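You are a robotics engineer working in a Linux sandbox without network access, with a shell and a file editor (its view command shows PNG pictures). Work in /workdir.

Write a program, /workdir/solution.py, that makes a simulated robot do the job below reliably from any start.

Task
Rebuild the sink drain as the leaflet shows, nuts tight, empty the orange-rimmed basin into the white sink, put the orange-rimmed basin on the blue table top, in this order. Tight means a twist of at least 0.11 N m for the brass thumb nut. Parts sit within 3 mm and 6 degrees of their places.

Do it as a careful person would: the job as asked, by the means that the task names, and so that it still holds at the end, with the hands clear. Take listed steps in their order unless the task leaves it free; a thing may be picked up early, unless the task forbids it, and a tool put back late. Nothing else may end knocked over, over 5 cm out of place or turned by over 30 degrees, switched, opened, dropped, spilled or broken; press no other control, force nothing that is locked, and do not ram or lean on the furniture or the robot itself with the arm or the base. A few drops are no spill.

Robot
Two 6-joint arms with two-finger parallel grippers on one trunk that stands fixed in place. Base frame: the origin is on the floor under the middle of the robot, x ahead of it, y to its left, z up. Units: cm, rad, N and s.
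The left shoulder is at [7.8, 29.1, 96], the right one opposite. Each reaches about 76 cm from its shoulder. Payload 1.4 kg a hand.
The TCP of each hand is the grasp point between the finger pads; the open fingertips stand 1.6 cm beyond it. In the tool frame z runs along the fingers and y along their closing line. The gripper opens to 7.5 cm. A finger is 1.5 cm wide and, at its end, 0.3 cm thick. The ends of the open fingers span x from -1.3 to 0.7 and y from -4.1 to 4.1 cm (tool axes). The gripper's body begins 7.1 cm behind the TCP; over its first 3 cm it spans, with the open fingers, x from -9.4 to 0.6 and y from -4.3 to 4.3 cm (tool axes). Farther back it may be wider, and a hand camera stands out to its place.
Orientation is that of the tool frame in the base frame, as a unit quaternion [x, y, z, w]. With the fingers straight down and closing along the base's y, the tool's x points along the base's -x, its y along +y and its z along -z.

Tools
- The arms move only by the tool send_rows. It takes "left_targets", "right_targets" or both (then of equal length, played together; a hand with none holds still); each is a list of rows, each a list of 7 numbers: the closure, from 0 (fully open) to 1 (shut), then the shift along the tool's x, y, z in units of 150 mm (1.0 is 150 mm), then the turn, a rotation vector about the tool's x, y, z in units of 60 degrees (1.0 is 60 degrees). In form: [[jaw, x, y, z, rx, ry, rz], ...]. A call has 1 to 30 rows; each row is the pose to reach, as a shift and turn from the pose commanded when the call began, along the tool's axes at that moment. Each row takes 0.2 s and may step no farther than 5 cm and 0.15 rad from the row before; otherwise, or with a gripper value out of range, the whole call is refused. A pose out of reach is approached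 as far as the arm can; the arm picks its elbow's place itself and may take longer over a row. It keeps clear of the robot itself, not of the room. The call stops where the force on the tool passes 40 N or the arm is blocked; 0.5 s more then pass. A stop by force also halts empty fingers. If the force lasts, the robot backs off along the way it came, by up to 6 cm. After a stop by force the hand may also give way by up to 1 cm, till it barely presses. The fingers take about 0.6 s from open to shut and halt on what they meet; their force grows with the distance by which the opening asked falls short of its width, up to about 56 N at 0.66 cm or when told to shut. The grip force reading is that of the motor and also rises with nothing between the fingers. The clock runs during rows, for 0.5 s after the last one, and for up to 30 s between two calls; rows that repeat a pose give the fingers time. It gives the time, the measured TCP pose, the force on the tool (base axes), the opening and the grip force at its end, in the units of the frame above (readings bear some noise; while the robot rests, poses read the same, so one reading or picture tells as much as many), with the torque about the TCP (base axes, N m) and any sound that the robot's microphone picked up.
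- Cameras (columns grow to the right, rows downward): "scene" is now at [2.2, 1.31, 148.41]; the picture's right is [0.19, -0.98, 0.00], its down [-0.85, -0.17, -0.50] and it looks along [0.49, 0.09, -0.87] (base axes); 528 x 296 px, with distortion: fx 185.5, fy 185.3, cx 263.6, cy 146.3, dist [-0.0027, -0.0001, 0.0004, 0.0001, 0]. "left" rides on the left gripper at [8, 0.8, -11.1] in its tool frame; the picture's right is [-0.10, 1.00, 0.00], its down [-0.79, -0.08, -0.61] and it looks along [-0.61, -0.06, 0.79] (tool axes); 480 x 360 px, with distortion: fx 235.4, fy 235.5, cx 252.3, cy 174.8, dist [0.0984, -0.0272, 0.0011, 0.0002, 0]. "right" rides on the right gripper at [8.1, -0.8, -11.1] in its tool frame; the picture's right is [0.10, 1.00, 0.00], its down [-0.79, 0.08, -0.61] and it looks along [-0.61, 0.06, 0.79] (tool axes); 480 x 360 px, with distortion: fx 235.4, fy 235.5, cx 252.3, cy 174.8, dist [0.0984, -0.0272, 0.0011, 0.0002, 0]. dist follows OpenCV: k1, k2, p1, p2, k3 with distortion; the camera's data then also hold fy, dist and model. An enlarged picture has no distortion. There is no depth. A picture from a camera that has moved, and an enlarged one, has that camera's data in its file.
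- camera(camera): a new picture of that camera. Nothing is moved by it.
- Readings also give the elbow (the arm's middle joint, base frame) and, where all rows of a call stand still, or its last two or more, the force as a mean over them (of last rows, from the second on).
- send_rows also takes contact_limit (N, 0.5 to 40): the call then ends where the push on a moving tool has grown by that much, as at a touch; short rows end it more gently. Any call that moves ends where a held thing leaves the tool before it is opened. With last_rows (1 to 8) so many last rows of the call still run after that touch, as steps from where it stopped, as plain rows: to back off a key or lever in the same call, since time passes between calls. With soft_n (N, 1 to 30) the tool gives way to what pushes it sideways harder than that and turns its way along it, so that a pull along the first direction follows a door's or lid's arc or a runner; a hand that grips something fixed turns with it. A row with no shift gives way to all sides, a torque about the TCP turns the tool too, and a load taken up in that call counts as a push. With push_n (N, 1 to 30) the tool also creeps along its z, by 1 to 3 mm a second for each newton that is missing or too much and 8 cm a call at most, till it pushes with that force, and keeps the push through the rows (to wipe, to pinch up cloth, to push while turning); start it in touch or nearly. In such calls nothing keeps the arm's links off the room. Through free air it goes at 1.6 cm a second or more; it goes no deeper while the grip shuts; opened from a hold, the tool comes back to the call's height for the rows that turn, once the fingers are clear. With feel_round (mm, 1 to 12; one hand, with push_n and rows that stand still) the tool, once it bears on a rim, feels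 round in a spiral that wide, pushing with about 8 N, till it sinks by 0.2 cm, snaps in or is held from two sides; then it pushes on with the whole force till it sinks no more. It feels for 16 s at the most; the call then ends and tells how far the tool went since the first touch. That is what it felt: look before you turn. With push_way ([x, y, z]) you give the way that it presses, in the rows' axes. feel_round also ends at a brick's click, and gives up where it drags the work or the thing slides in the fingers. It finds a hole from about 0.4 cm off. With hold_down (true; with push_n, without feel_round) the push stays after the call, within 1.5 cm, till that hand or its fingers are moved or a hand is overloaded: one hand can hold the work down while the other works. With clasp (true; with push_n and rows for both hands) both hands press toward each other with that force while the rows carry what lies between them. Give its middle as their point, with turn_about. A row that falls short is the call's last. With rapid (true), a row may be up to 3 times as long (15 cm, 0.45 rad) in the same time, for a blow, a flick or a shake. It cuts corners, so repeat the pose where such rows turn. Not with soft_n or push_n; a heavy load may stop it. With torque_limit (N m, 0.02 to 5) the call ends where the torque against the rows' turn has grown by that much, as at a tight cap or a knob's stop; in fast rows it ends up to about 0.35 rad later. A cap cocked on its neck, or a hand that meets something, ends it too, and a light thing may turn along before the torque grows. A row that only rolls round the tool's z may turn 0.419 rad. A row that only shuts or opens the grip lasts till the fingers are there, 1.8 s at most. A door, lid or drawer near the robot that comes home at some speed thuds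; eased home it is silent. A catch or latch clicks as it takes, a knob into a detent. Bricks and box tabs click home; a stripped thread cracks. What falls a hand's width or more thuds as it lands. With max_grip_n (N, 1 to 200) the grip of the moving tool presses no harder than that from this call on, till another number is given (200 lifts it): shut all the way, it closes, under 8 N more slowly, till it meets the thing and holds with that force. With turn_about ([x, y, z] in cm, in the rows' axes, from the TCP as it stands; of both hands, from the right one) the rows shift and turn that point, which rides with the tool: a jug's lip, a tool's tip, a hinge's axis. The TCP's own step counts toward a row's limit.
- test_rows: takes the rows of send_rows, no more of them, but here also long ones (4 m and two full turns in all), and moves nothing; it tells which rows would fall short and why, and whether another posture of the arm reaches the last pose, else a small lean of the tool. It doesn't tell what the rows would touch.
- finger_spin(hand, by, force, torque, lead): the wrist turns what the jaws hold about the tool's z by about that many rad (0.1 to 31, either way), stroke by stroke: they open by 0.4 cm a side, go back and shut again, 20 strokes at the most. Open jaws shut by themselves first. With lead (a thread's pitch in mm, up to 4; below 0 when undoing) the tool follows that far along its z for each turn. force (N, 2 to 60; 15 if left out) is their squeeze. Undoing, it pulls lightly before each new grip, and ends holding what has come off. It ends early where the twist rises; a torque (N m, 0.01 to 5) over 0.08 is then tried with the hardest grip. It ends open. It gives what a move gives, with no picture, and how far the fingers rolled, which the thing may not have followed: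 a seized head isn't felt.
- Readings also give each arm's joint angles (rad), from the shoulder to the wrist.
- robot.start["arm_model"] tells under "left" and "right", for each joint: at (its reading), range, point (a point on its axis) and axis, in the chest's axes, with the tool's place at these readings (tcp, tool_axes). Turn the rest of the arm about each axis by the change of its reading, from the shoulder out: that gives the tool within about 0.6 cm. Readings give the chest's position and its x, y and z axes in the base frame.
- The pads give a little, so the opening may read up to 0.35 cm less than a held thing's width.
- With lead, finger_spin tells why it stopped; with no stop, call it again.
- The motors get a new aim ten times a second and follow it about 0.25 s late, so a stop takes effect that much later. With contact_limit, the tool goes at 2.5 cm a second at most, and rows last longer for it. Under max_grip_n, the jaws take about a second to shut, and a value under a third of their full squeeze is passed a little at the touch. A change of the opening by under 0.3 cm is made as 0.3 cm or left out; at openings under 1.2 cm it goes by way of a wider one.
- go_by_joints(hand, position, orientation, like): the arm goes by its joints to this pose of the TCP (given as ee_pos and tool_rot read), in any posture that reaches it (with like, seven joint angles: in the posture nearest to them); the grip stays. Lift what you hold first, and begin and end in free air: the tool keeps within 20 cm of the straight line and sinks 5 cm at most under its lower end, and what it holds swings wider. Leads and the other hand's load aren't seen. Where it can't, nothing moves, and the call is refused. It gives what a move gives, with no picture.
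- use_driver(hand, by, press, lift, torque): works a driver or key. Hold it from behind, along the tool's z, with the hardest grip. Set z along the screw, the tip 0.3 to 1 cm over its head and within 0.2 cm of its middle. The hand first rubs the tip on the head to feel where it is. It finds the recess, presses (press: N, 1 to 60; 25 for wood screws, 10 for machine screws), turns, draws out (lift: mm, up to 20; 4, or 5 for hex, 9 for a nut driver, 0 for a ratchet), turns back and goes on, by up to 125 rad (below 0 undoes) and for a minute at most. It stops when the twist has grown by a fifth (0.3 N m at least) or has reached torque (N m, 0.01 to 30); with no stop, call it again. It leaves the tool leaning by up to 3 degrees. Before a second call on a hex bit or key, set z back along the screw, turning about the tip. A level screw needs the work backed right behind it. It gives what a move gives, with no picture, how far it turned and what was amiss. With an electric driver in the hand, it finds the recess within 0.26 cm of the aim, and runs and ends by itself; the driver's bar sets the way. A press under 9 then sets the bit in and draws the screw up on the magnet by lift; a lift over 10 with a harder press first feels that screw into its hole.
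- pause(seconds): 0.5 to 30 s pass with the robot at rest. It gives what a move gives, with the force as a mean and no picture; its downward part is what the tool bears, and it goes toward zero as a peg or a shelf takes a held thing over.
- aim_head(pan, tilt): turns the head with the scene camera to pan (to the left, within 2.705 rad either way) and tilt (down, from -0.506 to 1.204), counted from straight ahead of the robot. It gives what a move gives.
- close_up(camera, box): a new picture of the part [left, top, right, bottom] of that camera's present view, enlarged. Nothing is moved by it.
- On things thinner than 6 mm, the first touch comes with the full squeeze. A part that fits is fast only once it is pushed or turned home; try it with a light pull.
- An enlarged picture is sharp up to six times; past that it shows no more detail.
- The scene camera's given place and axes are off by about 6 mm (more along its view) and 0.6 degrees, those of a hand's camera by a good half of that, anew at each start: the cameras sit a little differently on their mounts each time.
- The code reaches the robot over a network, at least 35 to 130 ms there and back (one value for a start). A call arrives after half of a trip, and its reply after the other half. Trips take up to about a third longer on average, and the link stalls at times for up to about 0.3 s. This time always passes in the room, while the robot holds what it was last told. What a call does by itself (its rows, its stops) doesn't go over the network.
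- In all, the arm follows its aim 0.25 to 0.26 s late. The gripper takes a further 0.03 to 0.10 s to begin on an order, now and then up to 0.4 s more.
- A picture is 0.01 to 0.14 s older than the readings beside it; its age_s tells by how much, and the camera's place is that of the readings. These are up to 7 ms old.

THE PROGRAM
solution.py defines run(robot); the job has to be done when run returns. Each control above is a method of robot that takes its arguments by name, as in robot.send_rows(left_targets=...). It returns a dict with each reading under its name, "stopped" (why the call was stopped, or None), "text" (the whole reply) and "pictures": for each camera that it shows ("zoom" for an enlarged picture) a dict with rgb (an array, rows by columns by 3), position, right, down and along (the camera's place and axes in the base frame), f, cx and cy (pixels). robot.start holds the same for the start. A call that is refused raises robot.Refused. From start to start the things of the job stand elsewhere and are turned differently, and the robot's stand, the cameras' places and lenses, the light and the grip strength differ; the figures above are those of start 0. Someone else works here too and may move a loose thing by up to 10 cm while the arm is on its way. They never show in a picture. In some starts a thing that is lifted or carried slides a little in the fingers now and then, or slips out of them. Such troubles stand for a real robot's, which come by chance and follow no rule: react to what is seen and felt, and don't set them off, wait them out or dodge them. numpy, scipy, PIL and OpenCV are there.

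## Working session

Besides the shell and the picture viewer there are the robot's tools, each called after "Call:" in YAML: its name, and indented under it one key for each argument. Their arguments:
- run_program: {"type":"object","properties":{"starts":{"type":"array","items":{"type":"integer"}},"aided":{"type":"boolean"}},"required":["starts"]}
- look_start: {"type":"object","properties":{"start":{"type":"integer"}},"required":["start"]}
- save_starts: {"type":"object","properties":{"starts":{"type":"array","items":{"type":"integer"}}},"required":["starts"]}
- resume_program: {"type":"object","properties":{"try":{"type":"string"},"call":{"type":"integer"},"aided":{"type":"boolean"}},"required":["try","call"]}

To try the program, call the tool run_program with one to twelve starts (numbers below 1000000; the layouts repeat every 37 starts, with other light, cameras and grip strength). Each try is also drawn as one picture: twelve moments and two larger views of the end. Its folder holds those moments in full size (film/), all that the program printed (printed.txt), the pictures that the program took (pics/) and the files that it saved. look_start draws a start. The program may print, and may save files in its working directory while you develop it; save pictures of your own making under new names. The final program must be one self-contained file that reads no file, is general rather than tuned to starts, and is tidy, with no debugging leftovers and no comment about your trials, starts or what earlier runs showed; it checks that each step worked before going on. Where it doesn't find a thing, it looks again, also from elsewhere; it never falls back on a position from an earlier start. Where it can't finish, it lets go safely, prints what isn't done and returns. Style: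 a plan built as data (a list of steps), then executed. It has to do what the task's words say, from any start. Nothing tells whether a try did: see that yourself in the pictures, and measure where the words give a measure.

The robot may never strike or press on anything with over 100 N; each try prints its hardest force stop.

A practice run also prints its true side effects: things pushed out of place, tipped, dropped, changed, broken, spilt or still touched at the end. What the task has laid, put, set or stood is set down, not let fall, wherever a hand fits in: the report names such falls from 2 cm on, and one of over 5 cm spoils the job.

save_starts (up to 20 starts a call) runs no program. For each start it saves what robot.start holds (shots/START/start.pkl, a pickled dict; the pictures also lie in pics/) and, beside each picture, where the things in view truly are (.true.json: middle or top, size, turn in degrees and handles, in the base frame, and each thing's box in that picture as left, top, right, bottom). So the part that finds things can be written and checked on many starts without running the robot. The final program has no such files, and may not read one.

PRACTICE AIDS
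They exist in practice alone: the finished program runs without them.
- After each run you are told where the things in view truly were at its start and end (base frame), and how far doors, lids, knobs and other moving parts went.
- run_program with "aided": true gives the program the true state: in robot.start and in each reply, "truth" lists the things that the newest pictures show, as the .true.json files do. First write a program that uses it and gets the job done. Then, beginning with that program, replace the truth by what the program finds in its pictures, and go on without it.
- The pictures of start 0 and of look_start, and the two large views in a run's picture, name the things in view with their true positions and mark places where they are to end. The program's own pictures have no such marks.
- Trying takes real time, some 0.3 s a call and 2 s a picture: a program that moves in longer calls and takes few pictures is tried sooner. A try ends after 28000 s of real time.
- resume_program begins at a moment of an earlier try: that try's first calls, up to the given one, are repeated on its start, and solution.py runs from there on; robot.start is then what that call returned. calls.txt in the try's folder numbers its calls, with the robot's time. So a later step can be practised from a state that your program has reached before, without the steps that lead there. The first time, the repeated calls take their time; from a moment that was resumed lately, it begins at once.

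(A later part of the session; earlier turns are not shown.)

View /workdir/m.png

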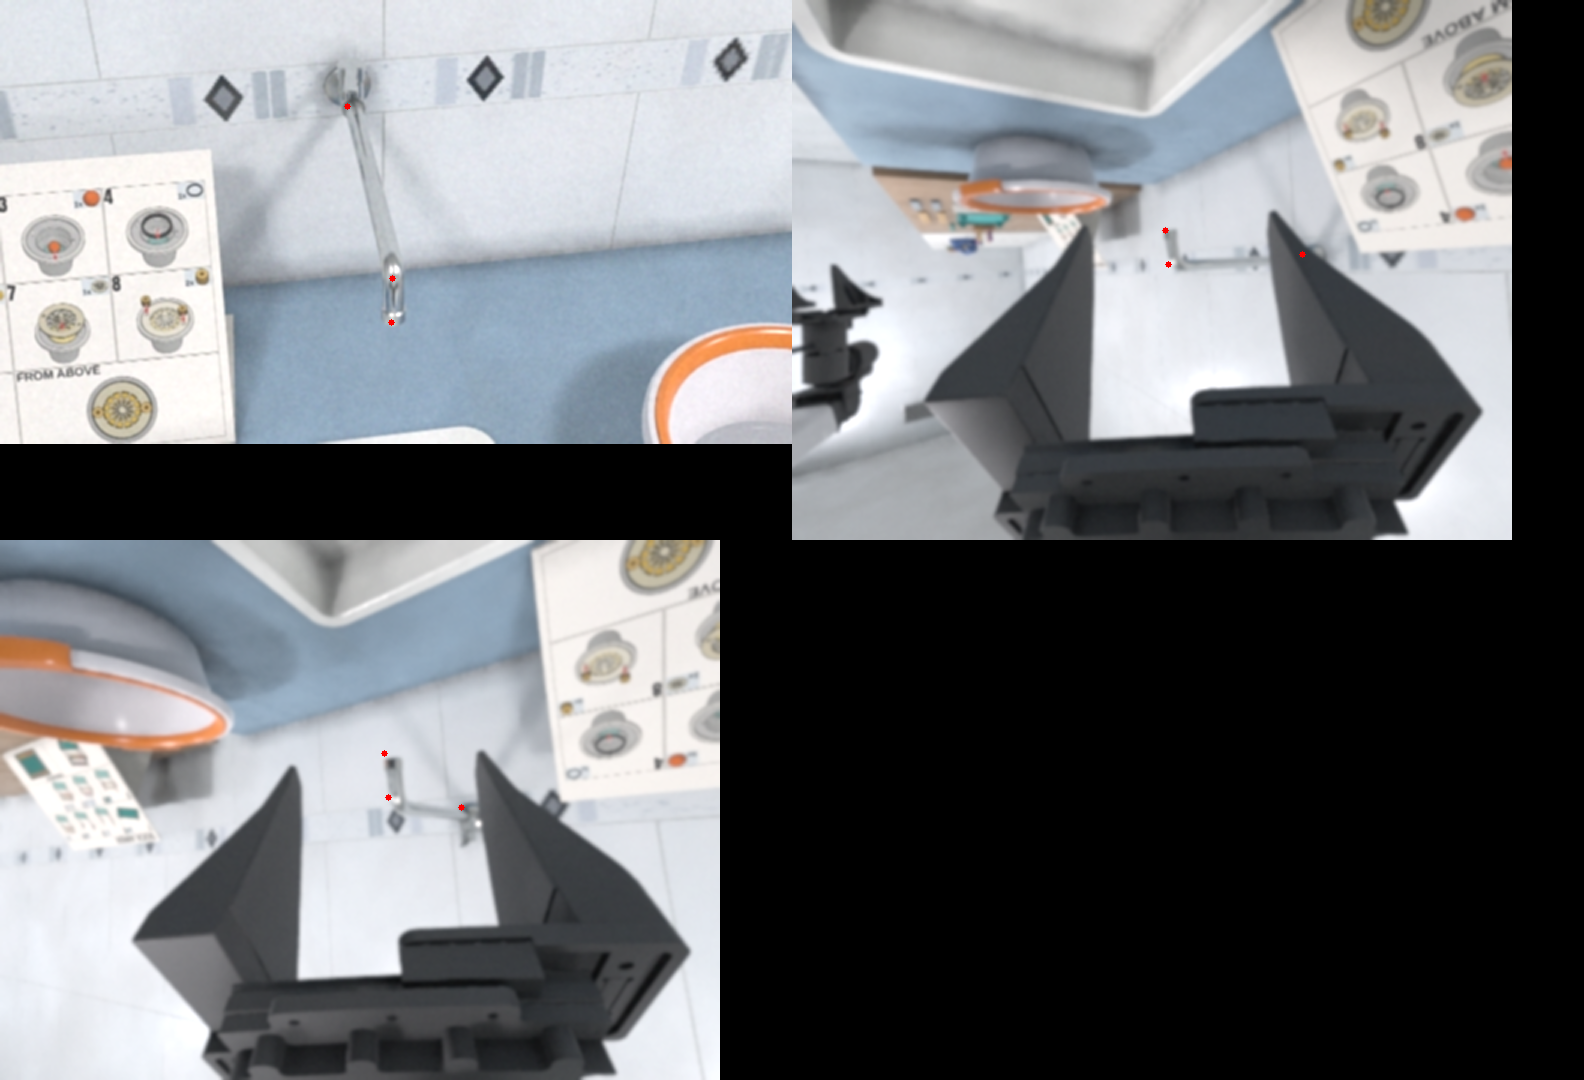

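```bash
cd /workdir; grep -v "fit#" runs/041_start2/lines.txt | awk '/===== put in the seal/{f=1} f' | sed -E 's/^\[([0-9]+) ([0-9]+)s (p[0-9]+)\]/\3/; s/ y-?[0-9.]+ t/ t/; s/creep //' | grep -v "let_go" | cut -c1-170 | awk 'NR==3 || (NR>10 && NR<48)'; for s in 4 5 7 8 10 13; do grep TROUBLE runs/041_start$s/lines.txt | cut -c1-150 | sed "s/^/$s /"; done
```

```text
p43 > take  ring 3 [50.75 -6.59 67.  ]
p45 r tip [35.19 15.16 75.26] miss [-0.06 -0.   -0.16] F [0. 0. 0.] gap 2.50  ring[36.3 16.5 74.4] t0
p45 set_gap r 4.30 -> 3.96 0N ring[36.3 16.5 74.4] t1
p46 sight_held True p46 moved [-0.09 -0.02 -0.03] held [35.01 14.8  75.4 ] ax[-0.3 -0.3] yaw -0.1 ring[36.1 16.2 75. ] t1
p46 < take = R (1.2s) ring[36.1 16.2 75. ] t1
p46 > lower_in  R [0. 0. 0.] 0.88 -2.75
p46 TROUBLE the ring slipped out of the fingers ring[51.3 -4.4 69.9] t2
p46 set_gap r 2.50 -> 2.48 0N ring[52.3 -5.3 65.2] t140
p47 survey grate[54.6 41.6] sieve[43.3 21.4] funnel[61.3 18.9] nut[32.7 40.4] nut[41.8 37.9] ring[52.3 -5.3 65.2] t140
p48 < sight_drain  R p48 [50.75 -6.59 67.  ] = [50.69 -6.56 67.05]  ring[52.3 -5.3 65.2] t140
p48 < sight_in_drain  R ring [0. 0. 0.] = P[ 0.57 -0.45  1.01] t0.71  ring[52.3 -5.3 65.2] t140
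p49 < sight_drain  R p49 [50.75 -6.59 67.  ] = [50.75 -6.67 66.99]  ring[52.3 -5.3 65.2] t140
p49 < sight_in_drain  R ring [0. 0. 0.] = P[ 0.44 -0.66  1.27] t0.70  ring[52.3 -5.3 65.2] t140
p49 > take  ring 5 [50.75 -6.59 67.  ]
p49 < best_hand  ring P[51.18 -7.24 65.42] t0.00 [50.75 -6.59 67.  ] = (R (0.05 0.47 0.35))  ring[52.3 -5.3 65.2] t140
p50 < sight_part R ring P[51.18 -7.24 65.42] t0.00 1.00 = None  ring[52.3 -5.3 65.2] t140
p50 TROUBLE the ring is not where it was seen ring[52.3 -5.3 65.2] t140
p51 survey grate[54.6 41.6] sieve[43.3 21.4] funnel[61.3 18.9] nut[32.7 40.4] nut[41.8 37.9] ring[52.3 -5.3 65.2] t140
p52 < sight_drain  R p52 [50.75 -6.59 67.  ] = [50.69 -6.54 67.01]  ring[52.3 -5.3 65.2] t140
p52 < sight_in_drain  R ring [0. 0. 0.] = None  ring[52.3 -5.3 65.2] t140
p53 < sight_drain  R p53 [50.75 -6.59 67.  ] = [50.75 -6.65 66.97]  ring[52.3 -5.3 65.2] t140
p53 < sight_in_drain  R ring [0. 0. 0.] = P[ 0.5  -0.56  1.15] t0.69  ring[52.3 -5.3 65.2] t140
p53 > take  ring 5 [50.75 -6.59 67.  ]
p53 < best_hand  ring P[51.25 -7.15 65.3 ] t0.00 [50.75 -6.59 67.  ] = (R (0.05 0.47 0.35))  ring[52.3 -5.3 65.2] t140
p54 < sight_part R ring P[51.25 -7.15 65.3 ] t0.00 1.00 = None  ring[52.3 -5.3 65.2] t140
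p54 TROUBLE the ring is not where it was seen ring[52.3 -5.3 65.2] t140
p55 survey grate[54.6 41.6] sieve[43.3 21.4] funnel[61.3 18.9] nut[32.7 40.4] nut[41.8 37.9] ring[52.3 -5.3 65.2] t140
p56 < sight_drain  R p56 [50.75 -6.59 67.  ] = [50.7  -6.52 67.  ]  ring[52.3 -5.3 65.2] t140
p56 < sight_in_drain  R ring [0. 0. 0.] = None  ring[52.3 -5.3 65.2] t140
p57 < sight_drain  R p57 [50.75 -6.59 67.  ] = [50.73 -6.62 67.  ]  ring[52.3 -5.3 65.2] t140
p57 < sight_in_drain  R ring [0. 0. 0.] = None  ring[52.3 -5.3 65.2] t140
p62 TROUBLE the ring was not found ring[52.3 -5.3 65.2] t140
p63 survey grate[54.6 41.6] sieve[43.3 21.4] funnel[61.3 18.9] nut[32.7 40.4] nut[41.8 37.9] ring[52.3 -5.3 65.2] t140
p64 < sight_drain  R p64 [50.75 -6.59 67.  ] = [50.71 -6.53 67.01]  ring[52.3 -5.3 65.2] t140
p64 < sight_in_drain  R ring [0. 0. 0.] = None  ring[52.3 -5.3 65.2] t140
p65 < sight_drain  R p65 [50.75 -6.59 67.  ] = [50.75 -6.67 67.  ]  ring[52.3 -5.3 65.2] t140
p65 < sight_in_drain  R ring [0. 0. 0.] = P[ 0.52 -0.53  1.11] t0.70  ring[52.3 -5.3 65.2] t140
p65 > take  ring 5 [50.75 -6.59 67.  ]
5 [364 716s p75] TROUBLE the nut does not go in nut[46.9 -6.1 67.5] y33.0 t0 nut2[ 46.6 -14.4  69.2] y-114.0 t1
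7 [400 732s p79] TROUBLE the nut is not seated nut[ 47.2 -10.1  67.5] y-180.0 t0 nut2[46.9 -1.1 67.5] y167.0 t0
8 [143 239s p40] TROUBLE the ring slipped out of the fingers ring[33.9  9.  67.2] y-67.0 t180
13 [398 714s p79] TROUBLE the nut is not where it was seen nut[38.  56.5 74.7] y-21.0 t0 nut2[46.9  8.9 67.5] y-74.0 t0
```

```bash
cd /workdir && wc -l dev/src/*.py
```

```text
  338 dev/src/a_base.py
  399 dev/src/b_vision.py
  240 dev/src/c_hand.py
  254 dev/src/d_site.py
  501 dev/src/e_parts.py
  262 dev/src/f_basin.py
   53 dev/src/g_plan.py
 2047 total
```

```bash
cd /workdir/dev && cat src/a_base.py
```

```text
"""Rebuild a sink drain from its loose parts, then empty a basin into the sink.

Lengths are in cm and angles in rad, in the robot's base frame.  The arms do not stand where they
are read to, so each is first calibrated on the drain with its own camera, and every grip and fit
is aimed by matching the known circles of the parts to the edges in that camera's pictures.
"""
from dataclasses import dataclass
from functools import lru_cache

import cv2
import numpy as np
from scipy.optimize import least_squares
from scipy.spatial import ConvexHull
from scipy.spatial.transform import Rotation

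# ------------------------------------------------------------------ the workplace

TABLE_Z = 74.0
RIM_Z = 74.4
FLOOR_Z = 67.0                          # of the sink, level with the drain's flange
SINK_INNER = np.array([19.3, 15.2])     # half sizes about the drain
SINK_OUTER = np.array([21.3, 17.2])
TABLE_FRONT, TABLE_BACK, TABLE_SIDE = 24.0, 45.0, 64.0      # the top's edges, from the drain
TAP = np.array([15.0, -6.0, 27.0])      # the spout's end, from the drain
FLANGE_RADIUS = 5.6
BORE = [(4.82, 0.0), (3.05, -0.6), (2.6, -2.85)]        # radius and height of the drain's steps
CUP_MOUTH = (1.76, -3.7)                # the same of the seated trap cup's rim
STUDS = np.array([[0.0, 3.9, 0.0], [0.0, -3.9, 0.0]])
STUD_TOP = 1.05
BALL_RADIUS = 1.08
BASIN_RADIUS, BASIN_HEIGHT = 16.0, 11.6
UP = np.array([0.0, 0.0, 1.0])


@dataclass(frozen=True)
class Part:
    """A part's size, how it is gripped and where it belongs.  Heights are those of its foot."""
    radius: float
    height: float
    entry: float        # over the sink's floor, where it begins to go in
    seat: float         # over the sink's floor, in the finished drain
    drop: float         # how far above its seat it may be let go, where the fingers get no deeper
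    ends: float         # how far above its foot the fingers end
    touch: float        # how far above their ends they touch it
    free_gap: float
    grip_gap: float     # wider than the free gap for a part that is gripped from inside
    back: float = 0.0   # how far it is gripped from the fingers' middle toward their lower corner

    @property
    def hollow(self):
        return self.grip_gap > self.free_gap


PARTS = {
    "cup": Part(2.25, 4.0, -0.3, -7.7, 1.5, 3.0, 1.0, 0.6, 2.45),
    "ball": Part(1.1, 2.2, -0.3, -7.3, 4.3, 0.85, 0.25, 3.6, 1.6),
    "ring": Part(2.9, 0.8, -0.3, -2.85, 0.6, 0.36, 0.44, 2.5, 4.3),
    "funnel": Part(2.9, 3.4, -0.3, -4.75, 2.0, 3.0, 0.2, 6.6, 5.3, 0.25),
    "sieve": Part(2.9, 1.5, -0.3, -2.35, 0.4, 0.75, 0.75, 0.6, 2.8),
    "grate": Part(4.7, 2.2, STUD_TOP, -0.5, 0.2, 1.0, 0.5, 3.0, 0.6),
    "nut": Part(0.9, 1.4, STUD_TOP, 0.3, 0.2, 0.6, 0.35, 3.2, 1.15),
}


class Trouble(Exception):
    """A step did not work out."""


# ------------------------------------------------------------------ geometry

def rot_x(a):
    c, s = np.cos(a), np.sin(a)
    return np.array([[1, 0, 0], [0, c, -s], [0, s, c]])


def rot_y(a):
    c, s = np.cos(a), np.sin(a)
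    return np.array([[c, 0, s], [0, 1, 0], [-s, 0, c]])


def rot_z(a):
    c, s = np.cos(a), np.sin(a)
    return np.array([[c, -s, 0], [s, c, 0], [0, 0, 1]])


def turn(vector):
    return cv2.Rodrigues(np.asarray(vector, float))[0]


def turn_of(matrix):
    return Rotation.from_matrix(matrix).as_rotvec()


def norm(v):
    return float(np.linalg.norm(v))


def unit(v):
    return np.asarray(v, float) / np.linalg.norm(v, axis=-1, keepdims=True)


def wrap(angle, period=2 * np.pi):
    return (angle + period / 2) % period - period / 2


def ramp(x, zero, one):
    return np.clip((x - zero) / (one - zero), 0, 1)


def swing(a, b):
    """The smallest rotation that takes direction a to direction b."""
    axis = np.cross(a, b)
    return turn(axis / max(norm(axis), 1e-12) * np.arctan2(norm(axis), a @ b))


def circle(radius, z=0.0, n=48):
    a = np.arange(n) * 2 * np.pi / n
    return np.c_[radius * np.cos(a), radius * np.sin(a), np.full(n, z)]


def drum(place, radius, height):
    """Points round the foot and the top of an upright cylinder."""
    return place + np.vstack([circle(radius, 0, 12), circle(radius, height, 12)])


def level_distance(points, place):
    return np.linalg.norm((np.asarray(points) - place)[..., :2], axis=-1)


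class Pose:
    """A place p and axes R."""

    def __init__(self, p=(0, 0, 0), R=None):
        self.p = np.array(p, float)
        self.R = np.eye(3) if R is None else np.array(R, float)

    def __matmul__(self, other):
        return Pose(self.p + self.R @ other.p, self.R @ other.R)

    def __call__(self, points):
        return np.asarray(points, float) @ self.R.T + self.p

    def inverse(self):
        return Pose(-self.R.T @ self.p, self.R.T)

    def shifted(self, by):
        return Pose(self.p + by, self.R)

    def turned(self, R, about):
        return Pose(about + R @ (self.p - about), R @ self.R)

    def steps_to(self, other, length, angle):
        """Even steps to another pose, none longer or turning more than given."""
        shift, rotation = other.p - self.p, turn_of(other.R @ self.R.T)
        count = int(max(norm(shift) / length, norm(rotation) / angle)) + 1
        return [Pose(self.p + shift * k / count, turn(rotation * k / count) @ self.R) for k in range(1, count)] + [other]

    @property
    def axis(self):
        return self.R[:, 2]

    @property
    def tilt(self):
        return float(np.arccos(np.clip(self.R[2, 2], -1, 1)))

    @property
    def yaw(self):
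        return float(np.arctan2(self.R[1, 0], self.R[0, 0]))

    def with_yaw(self, yaw):
        return Pose(self.p, swing(UP, self.axis) @ rot_z(yaw))


# ------------------------------------------------------------------ kinematics

SIDE = {"left": 1, "right": -1}
JOINT_LOW = np.array([-2.583, -1.536, 0.035, -1.536, 0.035, -2.059])
JOINT_HIGH = np.array([3.019, 2.059, 3.054, 1.536, 3.107, 2.059])
JOINT_GIVE = np.array([1 / 80] * 3 + [1 / 10] * 3)      # rad for each N m
SHOULDER_OUT = 2.0
UPPER_ARM = 26.4
FOREARM = np.array([24.5, 0.0, 6.0])
WRIST_LINK = 7.4
WRIST_TO_TCP = np.array([-4.4, 0.0, -16.63])
FINGERS_DOWN = np.diag([-1.0, 1.0, -1.0])
STRAIGHT_ELBOW = np.arctan2(FOREARM[2], FOREARM[0])


def arm_root(side):
    return np.array([6.0, 30.0 * side, 96.0])


def chain(side, q):
    """The joints' places and axes, and the tool's pose, at joint angles q."""
    R = rot_z(-side * q[0])
    points = [arm_root(side)]
    points.append(points[-1] + SHOULDER_OUT * R[:, 0])
    points.append(points[-1] + R @ rot_y(q[1]) @ (UPPER_ARM * UP))
    points.append(points[-1] + R @ rot_y(q[1] + q[2] - np.pi / 2) @ FOREARM)
    axes = [-side * UP, R[:, 1], R[:, 1], R[:, 1]]
    R = R @ rot_y(q[1] + q[2] + q[3] - np.pi)
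    points += [points[-1] - WRIST_LINK * R[:, 2]] * 2
    axes.append(side * R[:, 0])
    R = R @ rot_x(side * (q[4] - np.pi / 2))
    axes.append(side * R[:, 2])
    R = R @ rot_z(side * q[5])
    return np.array(points), np.array(axes), Pose(points[-1] + R @ WRIST_TO_TCP, R @ FINGERS_DOWN)


def forward(side, q):
    return chain(side, q)[2]


def inverse(side, pose):
    """The joint angles that give the tool this pose, or None."""
    R = pose.R @ FINGERS_DOWN
    wrist = pose.p - R @ WRIST_TO_TCP - arm_root(side)
    heading = np.arctan2(wrist[1], wrist[0])
    R = rot_z(-heading) @ R
    pitch, roll, spin = np.arctan2(R[0, 2], R[2, 2]), np.arcsin(np.clip(-R[1, 2], -1, 1)), np.arctan2(R[1, 0], R[1, 1])
    out = np.hypot(wrist[0], wrist[1]) - SHOULDER_OUT + WRIST_LINK * np.sin(pitch)
    up = wrist[2] + WRIST_LINK * np.cos(pitch)
    fore = norm(FOREARM)
    cosine = (out ** 2 + up ** 2 - UPPER_ARM ** 2 - fore ** 2) / (2 * UPPER_ARM * fore)
    if abs(cosine) > 1:
        return None
    bend = np.arccos(cosine)
    shoulder = np.arctan2(out, up) - np.arctan2(fore * np.sin(bend), UPPER_ARM + fore * cosine)
    elbow = bend + STRAIGHT_ELBOW
    return np.array([-side * heading, shoulder, elbow, pitch + np.pi - shoulder - elbow,
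                     side * roll + np.pi / 2, side * spin])


def joint_room(q):
    """How far the joints are from their ends and the elbow from being straight."""
    if q is None:
        return -1.0
    return float(min((q - JOINT_LOW).min(), (JOINT_HIGH - q).min(), 0.5 * (q[2] - STRAIGHT_ELBOW - 0.15)))


def weight_moments(side, q):
    """Roughly what the arm's own weight loads each joint with, in N m."""
    points, axes, tool = chain(side, q)
    places = np.array([points[1], (points[1] + points[2]) / 2, (points[2] + points[3]) / 2, points[3], points[4],
                       (2 * points[4] + tool.p) / 3])
    masses = np.array([0.0, 1.4, 1.0, 0.45, 0.4, 0.8])
    beyond = np.cumsum(masses[::-1])[::-1]
    lever = np.cumsum((masses[:, None] * places)[::-1], 0)[::-1] - beyond[:, None] * points
    return 0.098 * (lever[:, 0] * axes[:, 1] - lever[:, 1] * axes[:, 0])


def hand_axes(heading, lean):
    """Fingers down, closing across the heading, their tips leaning along it."""
    return rot_z(heading) @ rot_y(-lean) @ FINGERS_DOWN


def heading_of(pose):
    return float(np.arctan2(-pose.R[0, 1], pose.R[1, 1]))


# ------------------------------------------------------------------ the gripper's shape

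FULL_GAP = 7.5
TIP = np.array([0.0, 0.0, 1.6])         # middle of the fingers' ends, in the tool frame
FINGER_SECTIONS = [(1.6, -0.65, 0.7, 0.3), (0.1, -2.05, 0.71, 0.5), (-0.9, -2.95, 0.72, 0.72),
                   (-3.4, -5.3, 0.78, 1.6), (-6.7, -9.5, 0.85, 2.4)]        # z, x from, x to, thickness


def finger_corners(gap, which):
    return np.array([[x, which * (gap / 2 + t), z] for z, x0, x1, thick in FINGER_SECTIONS
                     for x in (x0, x1) for t in (0, thick)])


@lru_cache(None)
def hand_solids(gap):
    """The fingers and the gripper's body as convex solids: rows of planes, in the tool frame."""
    body = [[x, y, z] for x in (-9.6, 0.9) for y in (-6.5, 6.5) for z in (-6.7, -16.0)]
    solids = [np.array(body)]
    for which in (-1, 1):
        corners = finger_corners(gap, which)
        solids += [corners[:12], corners[8:]]
    return [ConvexHull(s).equations for s in solids]


def hidden_by(solids, eye, points):
    """Which points are hidden from the eye by one of the convex solids."""
    hidden = np.zeros(len(points), bool)
    for planes in solids:
        start = planes[:, :3] @ eye + planes[:, 3] - 0.04
        slope = (points - eye) @ planes[:, :3].T
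        reach = -start / np.where(np.abs(slope) < 1e-9, 1e-9, slope)
        enter = np.where(slope < 0, reach, -np.inf).max(1)
        leave = np.where(slope >= 0, reach, np.inf).min(1)
        hidden |= (enter < leave) & (enter < 1) & (leave > 0)
    return hidden


def drum_solid(pose, radius, height):
    return ConvexHull(pose(drum(0.0, radius, height))).equations


@lru_cache(None)
def finger_points(gap):
    """Points along the fingers' edges, in the tool frame."""
    points = []
    for which in (-1, 1):
        corners = finger_corners(gap, which).reshape(-1, 4, 3)
        points += [a + share * (b - a) for a, b in zip(corners, corners[1:]) for share in (0, 0.2, 0.4, 0.6, 0.8)]
    return np.vstack(points)


BODY_POINTS = np.array([[x, y, z] for x in (-9.6, -4.4, 0.9) for y in (-6.5, -3, 0, 3, 6.5) for z in (-6.7, -9.5)]
                       + [[8 + x, y, z - 11.1] for x, z in ((1.9, 0), (-1.9, 0), (0, 1.9)) for y in (-2.1, 0, 2.1)])
HAND_POINTS = np.vstack([finger_points(4.0)[::3], BODY_POINTS])
CHEST = np.array([16.2, 43.1, 85.7])    # front, side and top of the beam that carries the arms


def body_clearance(side, pose):
    """How far the hand keeps from the robot's chest and from its own shoulder."""
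    points = pose(HAND_POINTS)
    return float(min((np.abs(points) - CHEST).max(1).min(),
                     np.maximum(level_distance(points, arm_root(side)) - 5.5, points[:, 2] - 101.0).min()))


def finger_middle(lean, height):
    """How far the middle of a leaning finger lies ahead of its end, at a height above that end."""
    c, s = np.cos(lean), np.sin(lean)
    back = -(0.7 + s * height) / c
    front = 0.65 * c + (0.93 * c - s) * max(0.0, height - 0.65 * s) / (c + 0.93 * s)
    return (back + front) / 2


def grip_pose(kind, heading, lean):
    """The tool's pose on an upright part, from that part's foot."""
    part = PARTS[kind]
    ends = max(part.ends + 2.4 * max(0.0, part.touch - 0.5) * max(0.0, -lean), 0.12 + 0.7 * abs(np.sin(lean)))
    ahead = -finger_middle(lean, max(0.1, part.touch + part.ends - ends))
    return Pose(ahead * rot_z(heading)[:, 0] + ends * UP, hand_axes(heading, lean)) @ Pose(-TIP - (part.back, 0, 0))
```

```bash
cd /workdir/dev && cat src/d_site.py
```

```text
# ------------------------------------------------------------------ the robot at the sink

class Site:
    """The robot, and what it has learnt about where things are."""

    def __init__(self, robot):
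        self.link = Link(robot)
        self.hands = {name: Hand(self.link, name) for name in SIDE}
        self.drain = self.white = self.leaflet = self.overview = None
        self.loose = []                 # (kind, foot) of the parts that stand about
        self.fitted = []                # kinds of the parts that are in the drain
        self.basin_way = []             # the poses that the basin has passed since it was gripped
        self.water = USUAL_WATER        # the weight of what it holds, in N

    def other(self, hand):
        return self.hands["right" if hand.name == "left" else "left"]

    # ---- keeping clear

    def in_sink(self, points):
        """How far points lie inside the sink's walls."""
        return (SINK_INNER - np.abs(np.asarray(points)[..., :2] - self.drain[:2])).min(-1)

    def before_leaflet(self, points):
        foot = np.full(len(points), self.drain[0] + SINK_OUTER[0] + 1.0)
        if self.leaflet is not None:
            line = np.polyval(self.leaflet, points[:, 1])
            foot = np.where(points[:, 1] > self.drain[1] + SINK_OUTER[1], line, np.maximum(line, foot))
        foot = np.where(points[:, 1] > self.drain[1], foot + 0.3 * (points[:, 2] - TABLE_Z), self.drain[0] + TABLE_BACK)
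        return foot - points[:, 0]

    def off_furniture(self, points):
        """How far points keep from the sink's walls and rim, and from the leaflet."""
        inside = self.in_sink(points)
        walls = np.max([inside, SINK_INNER[0] - SINK_OUTER[0] - inside, points[:, 2] - RIM_Z], 0)
        return float(np.minimum(walls, self.before_leaflet(points)).min())

    def off_ground(self, points):
        return float((points[:, 2] - np.where(self.in_sink(points) > 0, FLOOR_Z, TABLE_Z)).min())

    def off_parts(self, points, but=None):
        """How far points keep from the loose parts, but for the one at a given place."""
        return min((float(np.maximum(level_distance(points, foot) - PARTS[kind].radius,
                                     points[:, 2] - foot[2] - PARTS[kind].height).min())
                    for kind, foot in self.loose if but is None or level_distance(foot, but) > 1.0), default=9.0)

    def clearance(self, pose, gap, but=None):
        """How far the hand keeps from all that is known, the ground under its fingers aside."""
        body = pose(BODY_POINTS)
        points = np.vstack([pose(finger_points(gap)), body])
        return min(self.off_furniture(points), self.off_ground(body), self.off_parts(points, but))

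    def bore_clearance(self, pose, gap):
        """How far the fingers keep from the drain's steps, and from its studs."""
        points = pose(finger_points(gap)) - self.drain
        steps = min(np.maximum(radius - level_distance(points, 0.0), points[:, 2] - z).min() for radius, z in BORE)
        studs = pose.inverse()(self.drain + STUDS + STUD_TOP * UP)
        return float(steps), min(float((studs @ s[:, :3].T + s[:, 3]).max(1).min()) for s in hand_solids(gap)) - 0.25

    def roof(self, points, margin):
        """The heights that points must keep on their way."""
        heights = np.where(self.in_sink(points) > 2.0, FLOOR_Z + 1.5, RIM_Z) + margin
        for kind, foot in self.loose:
            near = level_distance(points, foot) < PARTS[kind].radius + 2.5
            heights[near] = np.maximum(heights[near], foot[2] + PARTS[kind].height + 1.5)
        heights[points[:, 1] < self.drain[1] - SINK_INNER[1] - 1] = TABLE_Z + BASIN_HEIGHT + 3.0
        at_chest = (np.abs(points[:, :2]) < CHEST[:2] + 2.0).all(1)
        heights[at_chest] = np.maximum(heights[at_chest], CHEST[2] + 2.0)
        return heights

    # ---- getting about

    def raised(self, hand, pose, height):
        """The pose with the fingers' ends at a height at least, drawn in if the arm is too short for that."""
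        pose = pose.shifted(UP * max(0.0, height - pose(TIP)[2]))
        inward = -rot_z(hand.bearing(pose.p))[:, 0]
        ways = [(d, 0.0) for d in np.arange(0, 8, 0.25)] + [(d, a) for a in (0.1, 0.2, 0.3, 0.45) for d in (0, 3, 6)]
        choices = (pose.turned(turn(np.cross(UP, inward) * lean), pose(TIP)).shifted(d * inward) for d, lean in ways)
        return next((choice for choice in choices if joint_room(hand.joints_for(choice)) > 0), pose)

    def upright_way(self, hand, pose, heights):
        count = int(abs(heights[1] - heights[0]) / 2) + 2
        return [self.raised(hand, pose, z) for z in np.linspace(*heights, count)[1:]]

    def rise(self, hand, height, speed=8.0):
        if height > hand.goal(TIP)[2] + 0.05:
            hand.follow(self.upright_way(hand, hand.goal, (hand.goal(TIP)[2], height)), speed)

    def way_over(self, hand, pose):
        """Poses that lead to a pose over all that stands in between, no higher than they need."""
        shape, margin = HAND_POINTS, 5.0
        if hand.load is not None:
            part = PARTS[hand.load]
            shape, margin = np.vstack([shape, hand.held(drum(0.0, part.radius, part.height))]), 1.5
        poses = [hand.goal] + hand.way_to(pose)
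        if len(poses) < 6 and level_distance(pose(TIP), hand.goal(TIP)) < 3:
            return poses[1:]
        needs = [p(TIP)[2] + (self.roof(p(shape), margin) - p(shape)[:, 2]).max() for p in poses]
        heights = [max(needs[max(0, k - 1):k + 2] + [p(TIP)[2]]) for k, p in enumerate(poses)]
        return (self.upright_way(hand, poses[0], (poses[0](TIP)[2], heights[0]))
                + [self.raised(hand, p, z) for p, z in zip(poses[1:], heights[1:])]
                + self.upright_way(hand, pose, (heights[-1], pose(TIP)[2])))

    def travel(self, hand, pose, speed=14.0, alone=True):
        if alone:
            self.park(self.other(hand))
        hand.lag = np.zeros(3)
        for _ in range(3):
            arrived = hand.follow(self.way_over(hand, pose), speed)
            if hand.load is not None and not hand.holds():
                raise Trouble("the %s slipped out of the fingers" % hand.load)
            if arrived:
                return
            speed = 9.0
        raise Trouble("the %s arm did not get where it should" % hand.name)

    def park(self, hand):
        """Swing an arm aside, out of the head's view and the other arm's way."""
        heading = 1.15 * hand.side
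        pose = Pose(arm_root(hand.side) + 24 * rot_z(heading)[:, 0] + 2 * UP, hand_axes(heading, 0.0))
        if norm(hand.goal.p - pose.p) < 3:
            return
        if self.drain is None:
            hand.follow(hand.way_to(pose), 20.0)
        else:
            self.travel(hand, pose, 20.0, alone=False)

    def view_pose(self, hand, point, heading, elevation, distance, above=0.25):
        """The hand's pose from which its camera sees a point, an angle above the picture's middle."""
        sight = rot_z(heading) @ [np.cos(elevation), 0, -np.sin(elevation)]
        R = hand_axes(heading, np.pi / 2 - elevation + above - np.arccos(hand.mount.axis[2]))
        return Pose(point - distance * sight - R @ hand.mount.p, R)

    def go_to_see(self, hand, point, turned, elevation, distance):
        """Point the hand's camera at a point, as nearly in the given way as the arm can.  True if it can."""
        choices = (self.view_pose(hand, point, hand.bearing(point) + turned * share, elevation - lower, distance + farther)
                   for share in (1, 0.75, 0.5, 0.25, 0) for lower in (0, 0.1, 0.2, -0.2, -0.4) for farther in (0, 3, 6))
        return self.go_to_first(hand, choices)

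    def go_to_first(self, hand, poses):
        """Bring the hand to rest at the first of the poses that it can freely take.  True if there is one."""
        pose = next((p for p in poses if hand.room(p) > 0.08 and self.clearance(p, FULL_GAP) > 2.0), None)
        if pose is not None:
            self.travel(hand, pose)
            hand.move(pose, rest=2)
        return pose is not None

    def go_above(self, point):
        """Bring a hand's camera as steeply over a point as the arms allow.  Gives that hand."""
        for elevations in ((1.4, 1.3), (1.25, 1.2, 1.15, 1.1)):
            for hand in sorted(self.hands.values(), key=lambda hand: norm(hand.goal.p - point)):
                if self.go_to_first(hand, (self.view_pose(hand, point, hand.bearing(point) + turned, elevation, 23.0, 0.42)
                                           for elevation in elevations for turned in (0, 0.5, -0.5, 1, -1, 1.4, -1.4))):
                    return hand
        raise Trouble("no hand can look down into the drain")

    # ---- looking about

    def enlarged(self, points):
        """A picture of the head's camera, enlarged round some points."""
        if self.overview is None:
            self.overview = View(self.link.picture("scene"))
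        return View(self.link.picture("scene", self.overview.box_round(points)), self.white)

    def head_view(self, xs, ys, zs):
        """An enlarged picture of a box, with both arms out of the way."""
        for hand in self.hands.values():
            self.park(hand)
        return self.enlarged([[x, y, z] for x in xs for y in ys for z in zs])

    def parts_in(self, view):
        """The loose parts that a picture shows on the table and on the sink's floor, as (kind, foot)."""
        found = []
        table = grid(self.drain[:2] - (TABLE_FRONT + 1, SINK_OUTER[1] + 6), self.drain[:2] + (30, TABLE_SIDE), TABLE_Z, 0.25)
        floor = grid(self.drain[:2] - SINK_INNER - 4, self.drain[:2] + SINK_INNER + 4, FLOOR_Z, 0.25)
        through = floor + (view.camera.p - floor) * (RIM_Z - FLOOR_Z) / (view.camera.p[2] - FLOOR_Z)
        zones = [(table, (self.in_sink(table) < 0.3) & (self.before_leaflet(table.reshape(-1, 3)) > 0).reshape(table.shape[:2])),
                 (floor, (self.in_sink(floor) > 0) & (self.in_sink(through) > 0) & (level_distance(floor, self.drain) > 7.0))]
        for kind in ("grate", "sieve", "funnel", "cup", "ring", "ball", "nut"):
            scores = [patch_scores(view, kind, places) * allowed for places, allowed in zones]
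            for _ in range((2 if kind == "nut" else 1) - self.fitted.count(kind)):
                for other, foot in found:
                    for (places, _), score in zip(zones, scores):
                        score[level_distance(places, foot) < PARTS[other].radius + 0.9] = 0
                foot, score = max((best_patch(places, score) for (places, _), score in zip(zones, scores)),
                                  key=lambda patch: patch[1])
                if score > 0.5:
                    found.append((kind, foot))
        return found

    def survey(self):
        """See where the loose parts are now."""
        view = self.head_view(self.drain[0] + np.array([-25, 27]), self.drain[1] + np.array([-18, 65]), [TABLE_Z])
        if self.leaflet is None:
            self.leaflet = find_leaflet(view, self.drain)
        self.loose = self.parts_in(view)

    def misses(self, kind):
        """Whether a part of this kind is neither fitted nor known to stand about."""
        return [other for other, _ in self.loose].count(kind) + self.fitted.count(kind) < (2 if kind == "nut" else 1)

    def search(self, kind):
        """Look for a part with the left hand's camera, where the head's may not see it."""
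        hand = self.hands["left"]
        for x, y, z in ((-16, 26, TABLE_Z), (-14, 48, TABLE_Z), (8, 44, TABLE_Z), (8, 24, TABLE_Z), (-8, 0, FLOOR_Z)):
            if self.go_to_see(hand, np.r_[self.drain[:2] + (x, y), z], 0.6 * np.sign(x), 1.15, 30.0):
                seen = [(other, foot) for other, foot in self.parts_in(hand.look()) if other == kind]
                if seen:
                    self.loose += seen
                    return


def find_drain(site):
    for pan, tilt in ((0.15, 1.0), (-0.2, 0.9), (0.5, 0.9)):
        site.link.call("aim_head", pan=pan, tilt=tilt)
        site.overview = None
        view = site.head_view((22, 68), (-28, 24), [FLOOR_Z])
        found = find_flange(view, (45.0, -2.0), 22.0)
        if found is not None:
            view.balance(found[1])
            flange = fit(view, "drain", Pose(found[0]), (0.6, 0.6, 0.02), 0.01)
            if flange.good():
                site.drain, site.white = np.r_[flange.pose.p[:2], FLOOR_Z], found[1]
                return site.survey()
    raise Trouble("the drain was not found")


def calibrate(site, name):
    """Look at the drain from several sides, and at the own fingers, to learn an arm's errors."""
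    hand = site.hands[name]
    for way in ((0.0, 0.85, 28), (0.9, 0.95, 24), (-0.9, 0.95, 24), (0.0, 0.7, 19), (0.4, 0.7, 22), (-0.4, 0.8, 30)):
        if not site.go_to_see(hand, site.drain, *way):
            continue
        rough = not hand.sightings
        view = hand.look(site.drain + circle(13.0 if rough else 7.5))
        spot = find_flange(view, site.drain, 7.0 if rough else 4.0)
        if spot is None:
            continue
        if hand.white is None:
            hand.white = spot[1]
            view.balance(hand.white)
        flange = fit(view, "drain", fit(view, "drain", Pose(spot[0]), 0.9, 0.05).pose, 0.9, 0.05)
        if not flange.good(0.7, 0.5):
            continue
        if hand.tip_in_camera is None:
            hand.find_tips()
        hand.note(view, flange, find_studs(view, flange.pose))
        hand.calibrate(site.drain)
        if len(hand.sightings) >= 4 and hand.tip_in_camera is not None:
            return
    if len(hand.sightings) < 2 or hand.tip_in_camera is None:
        raise Trouble("the %s arm could not be calibrated" % name)
```

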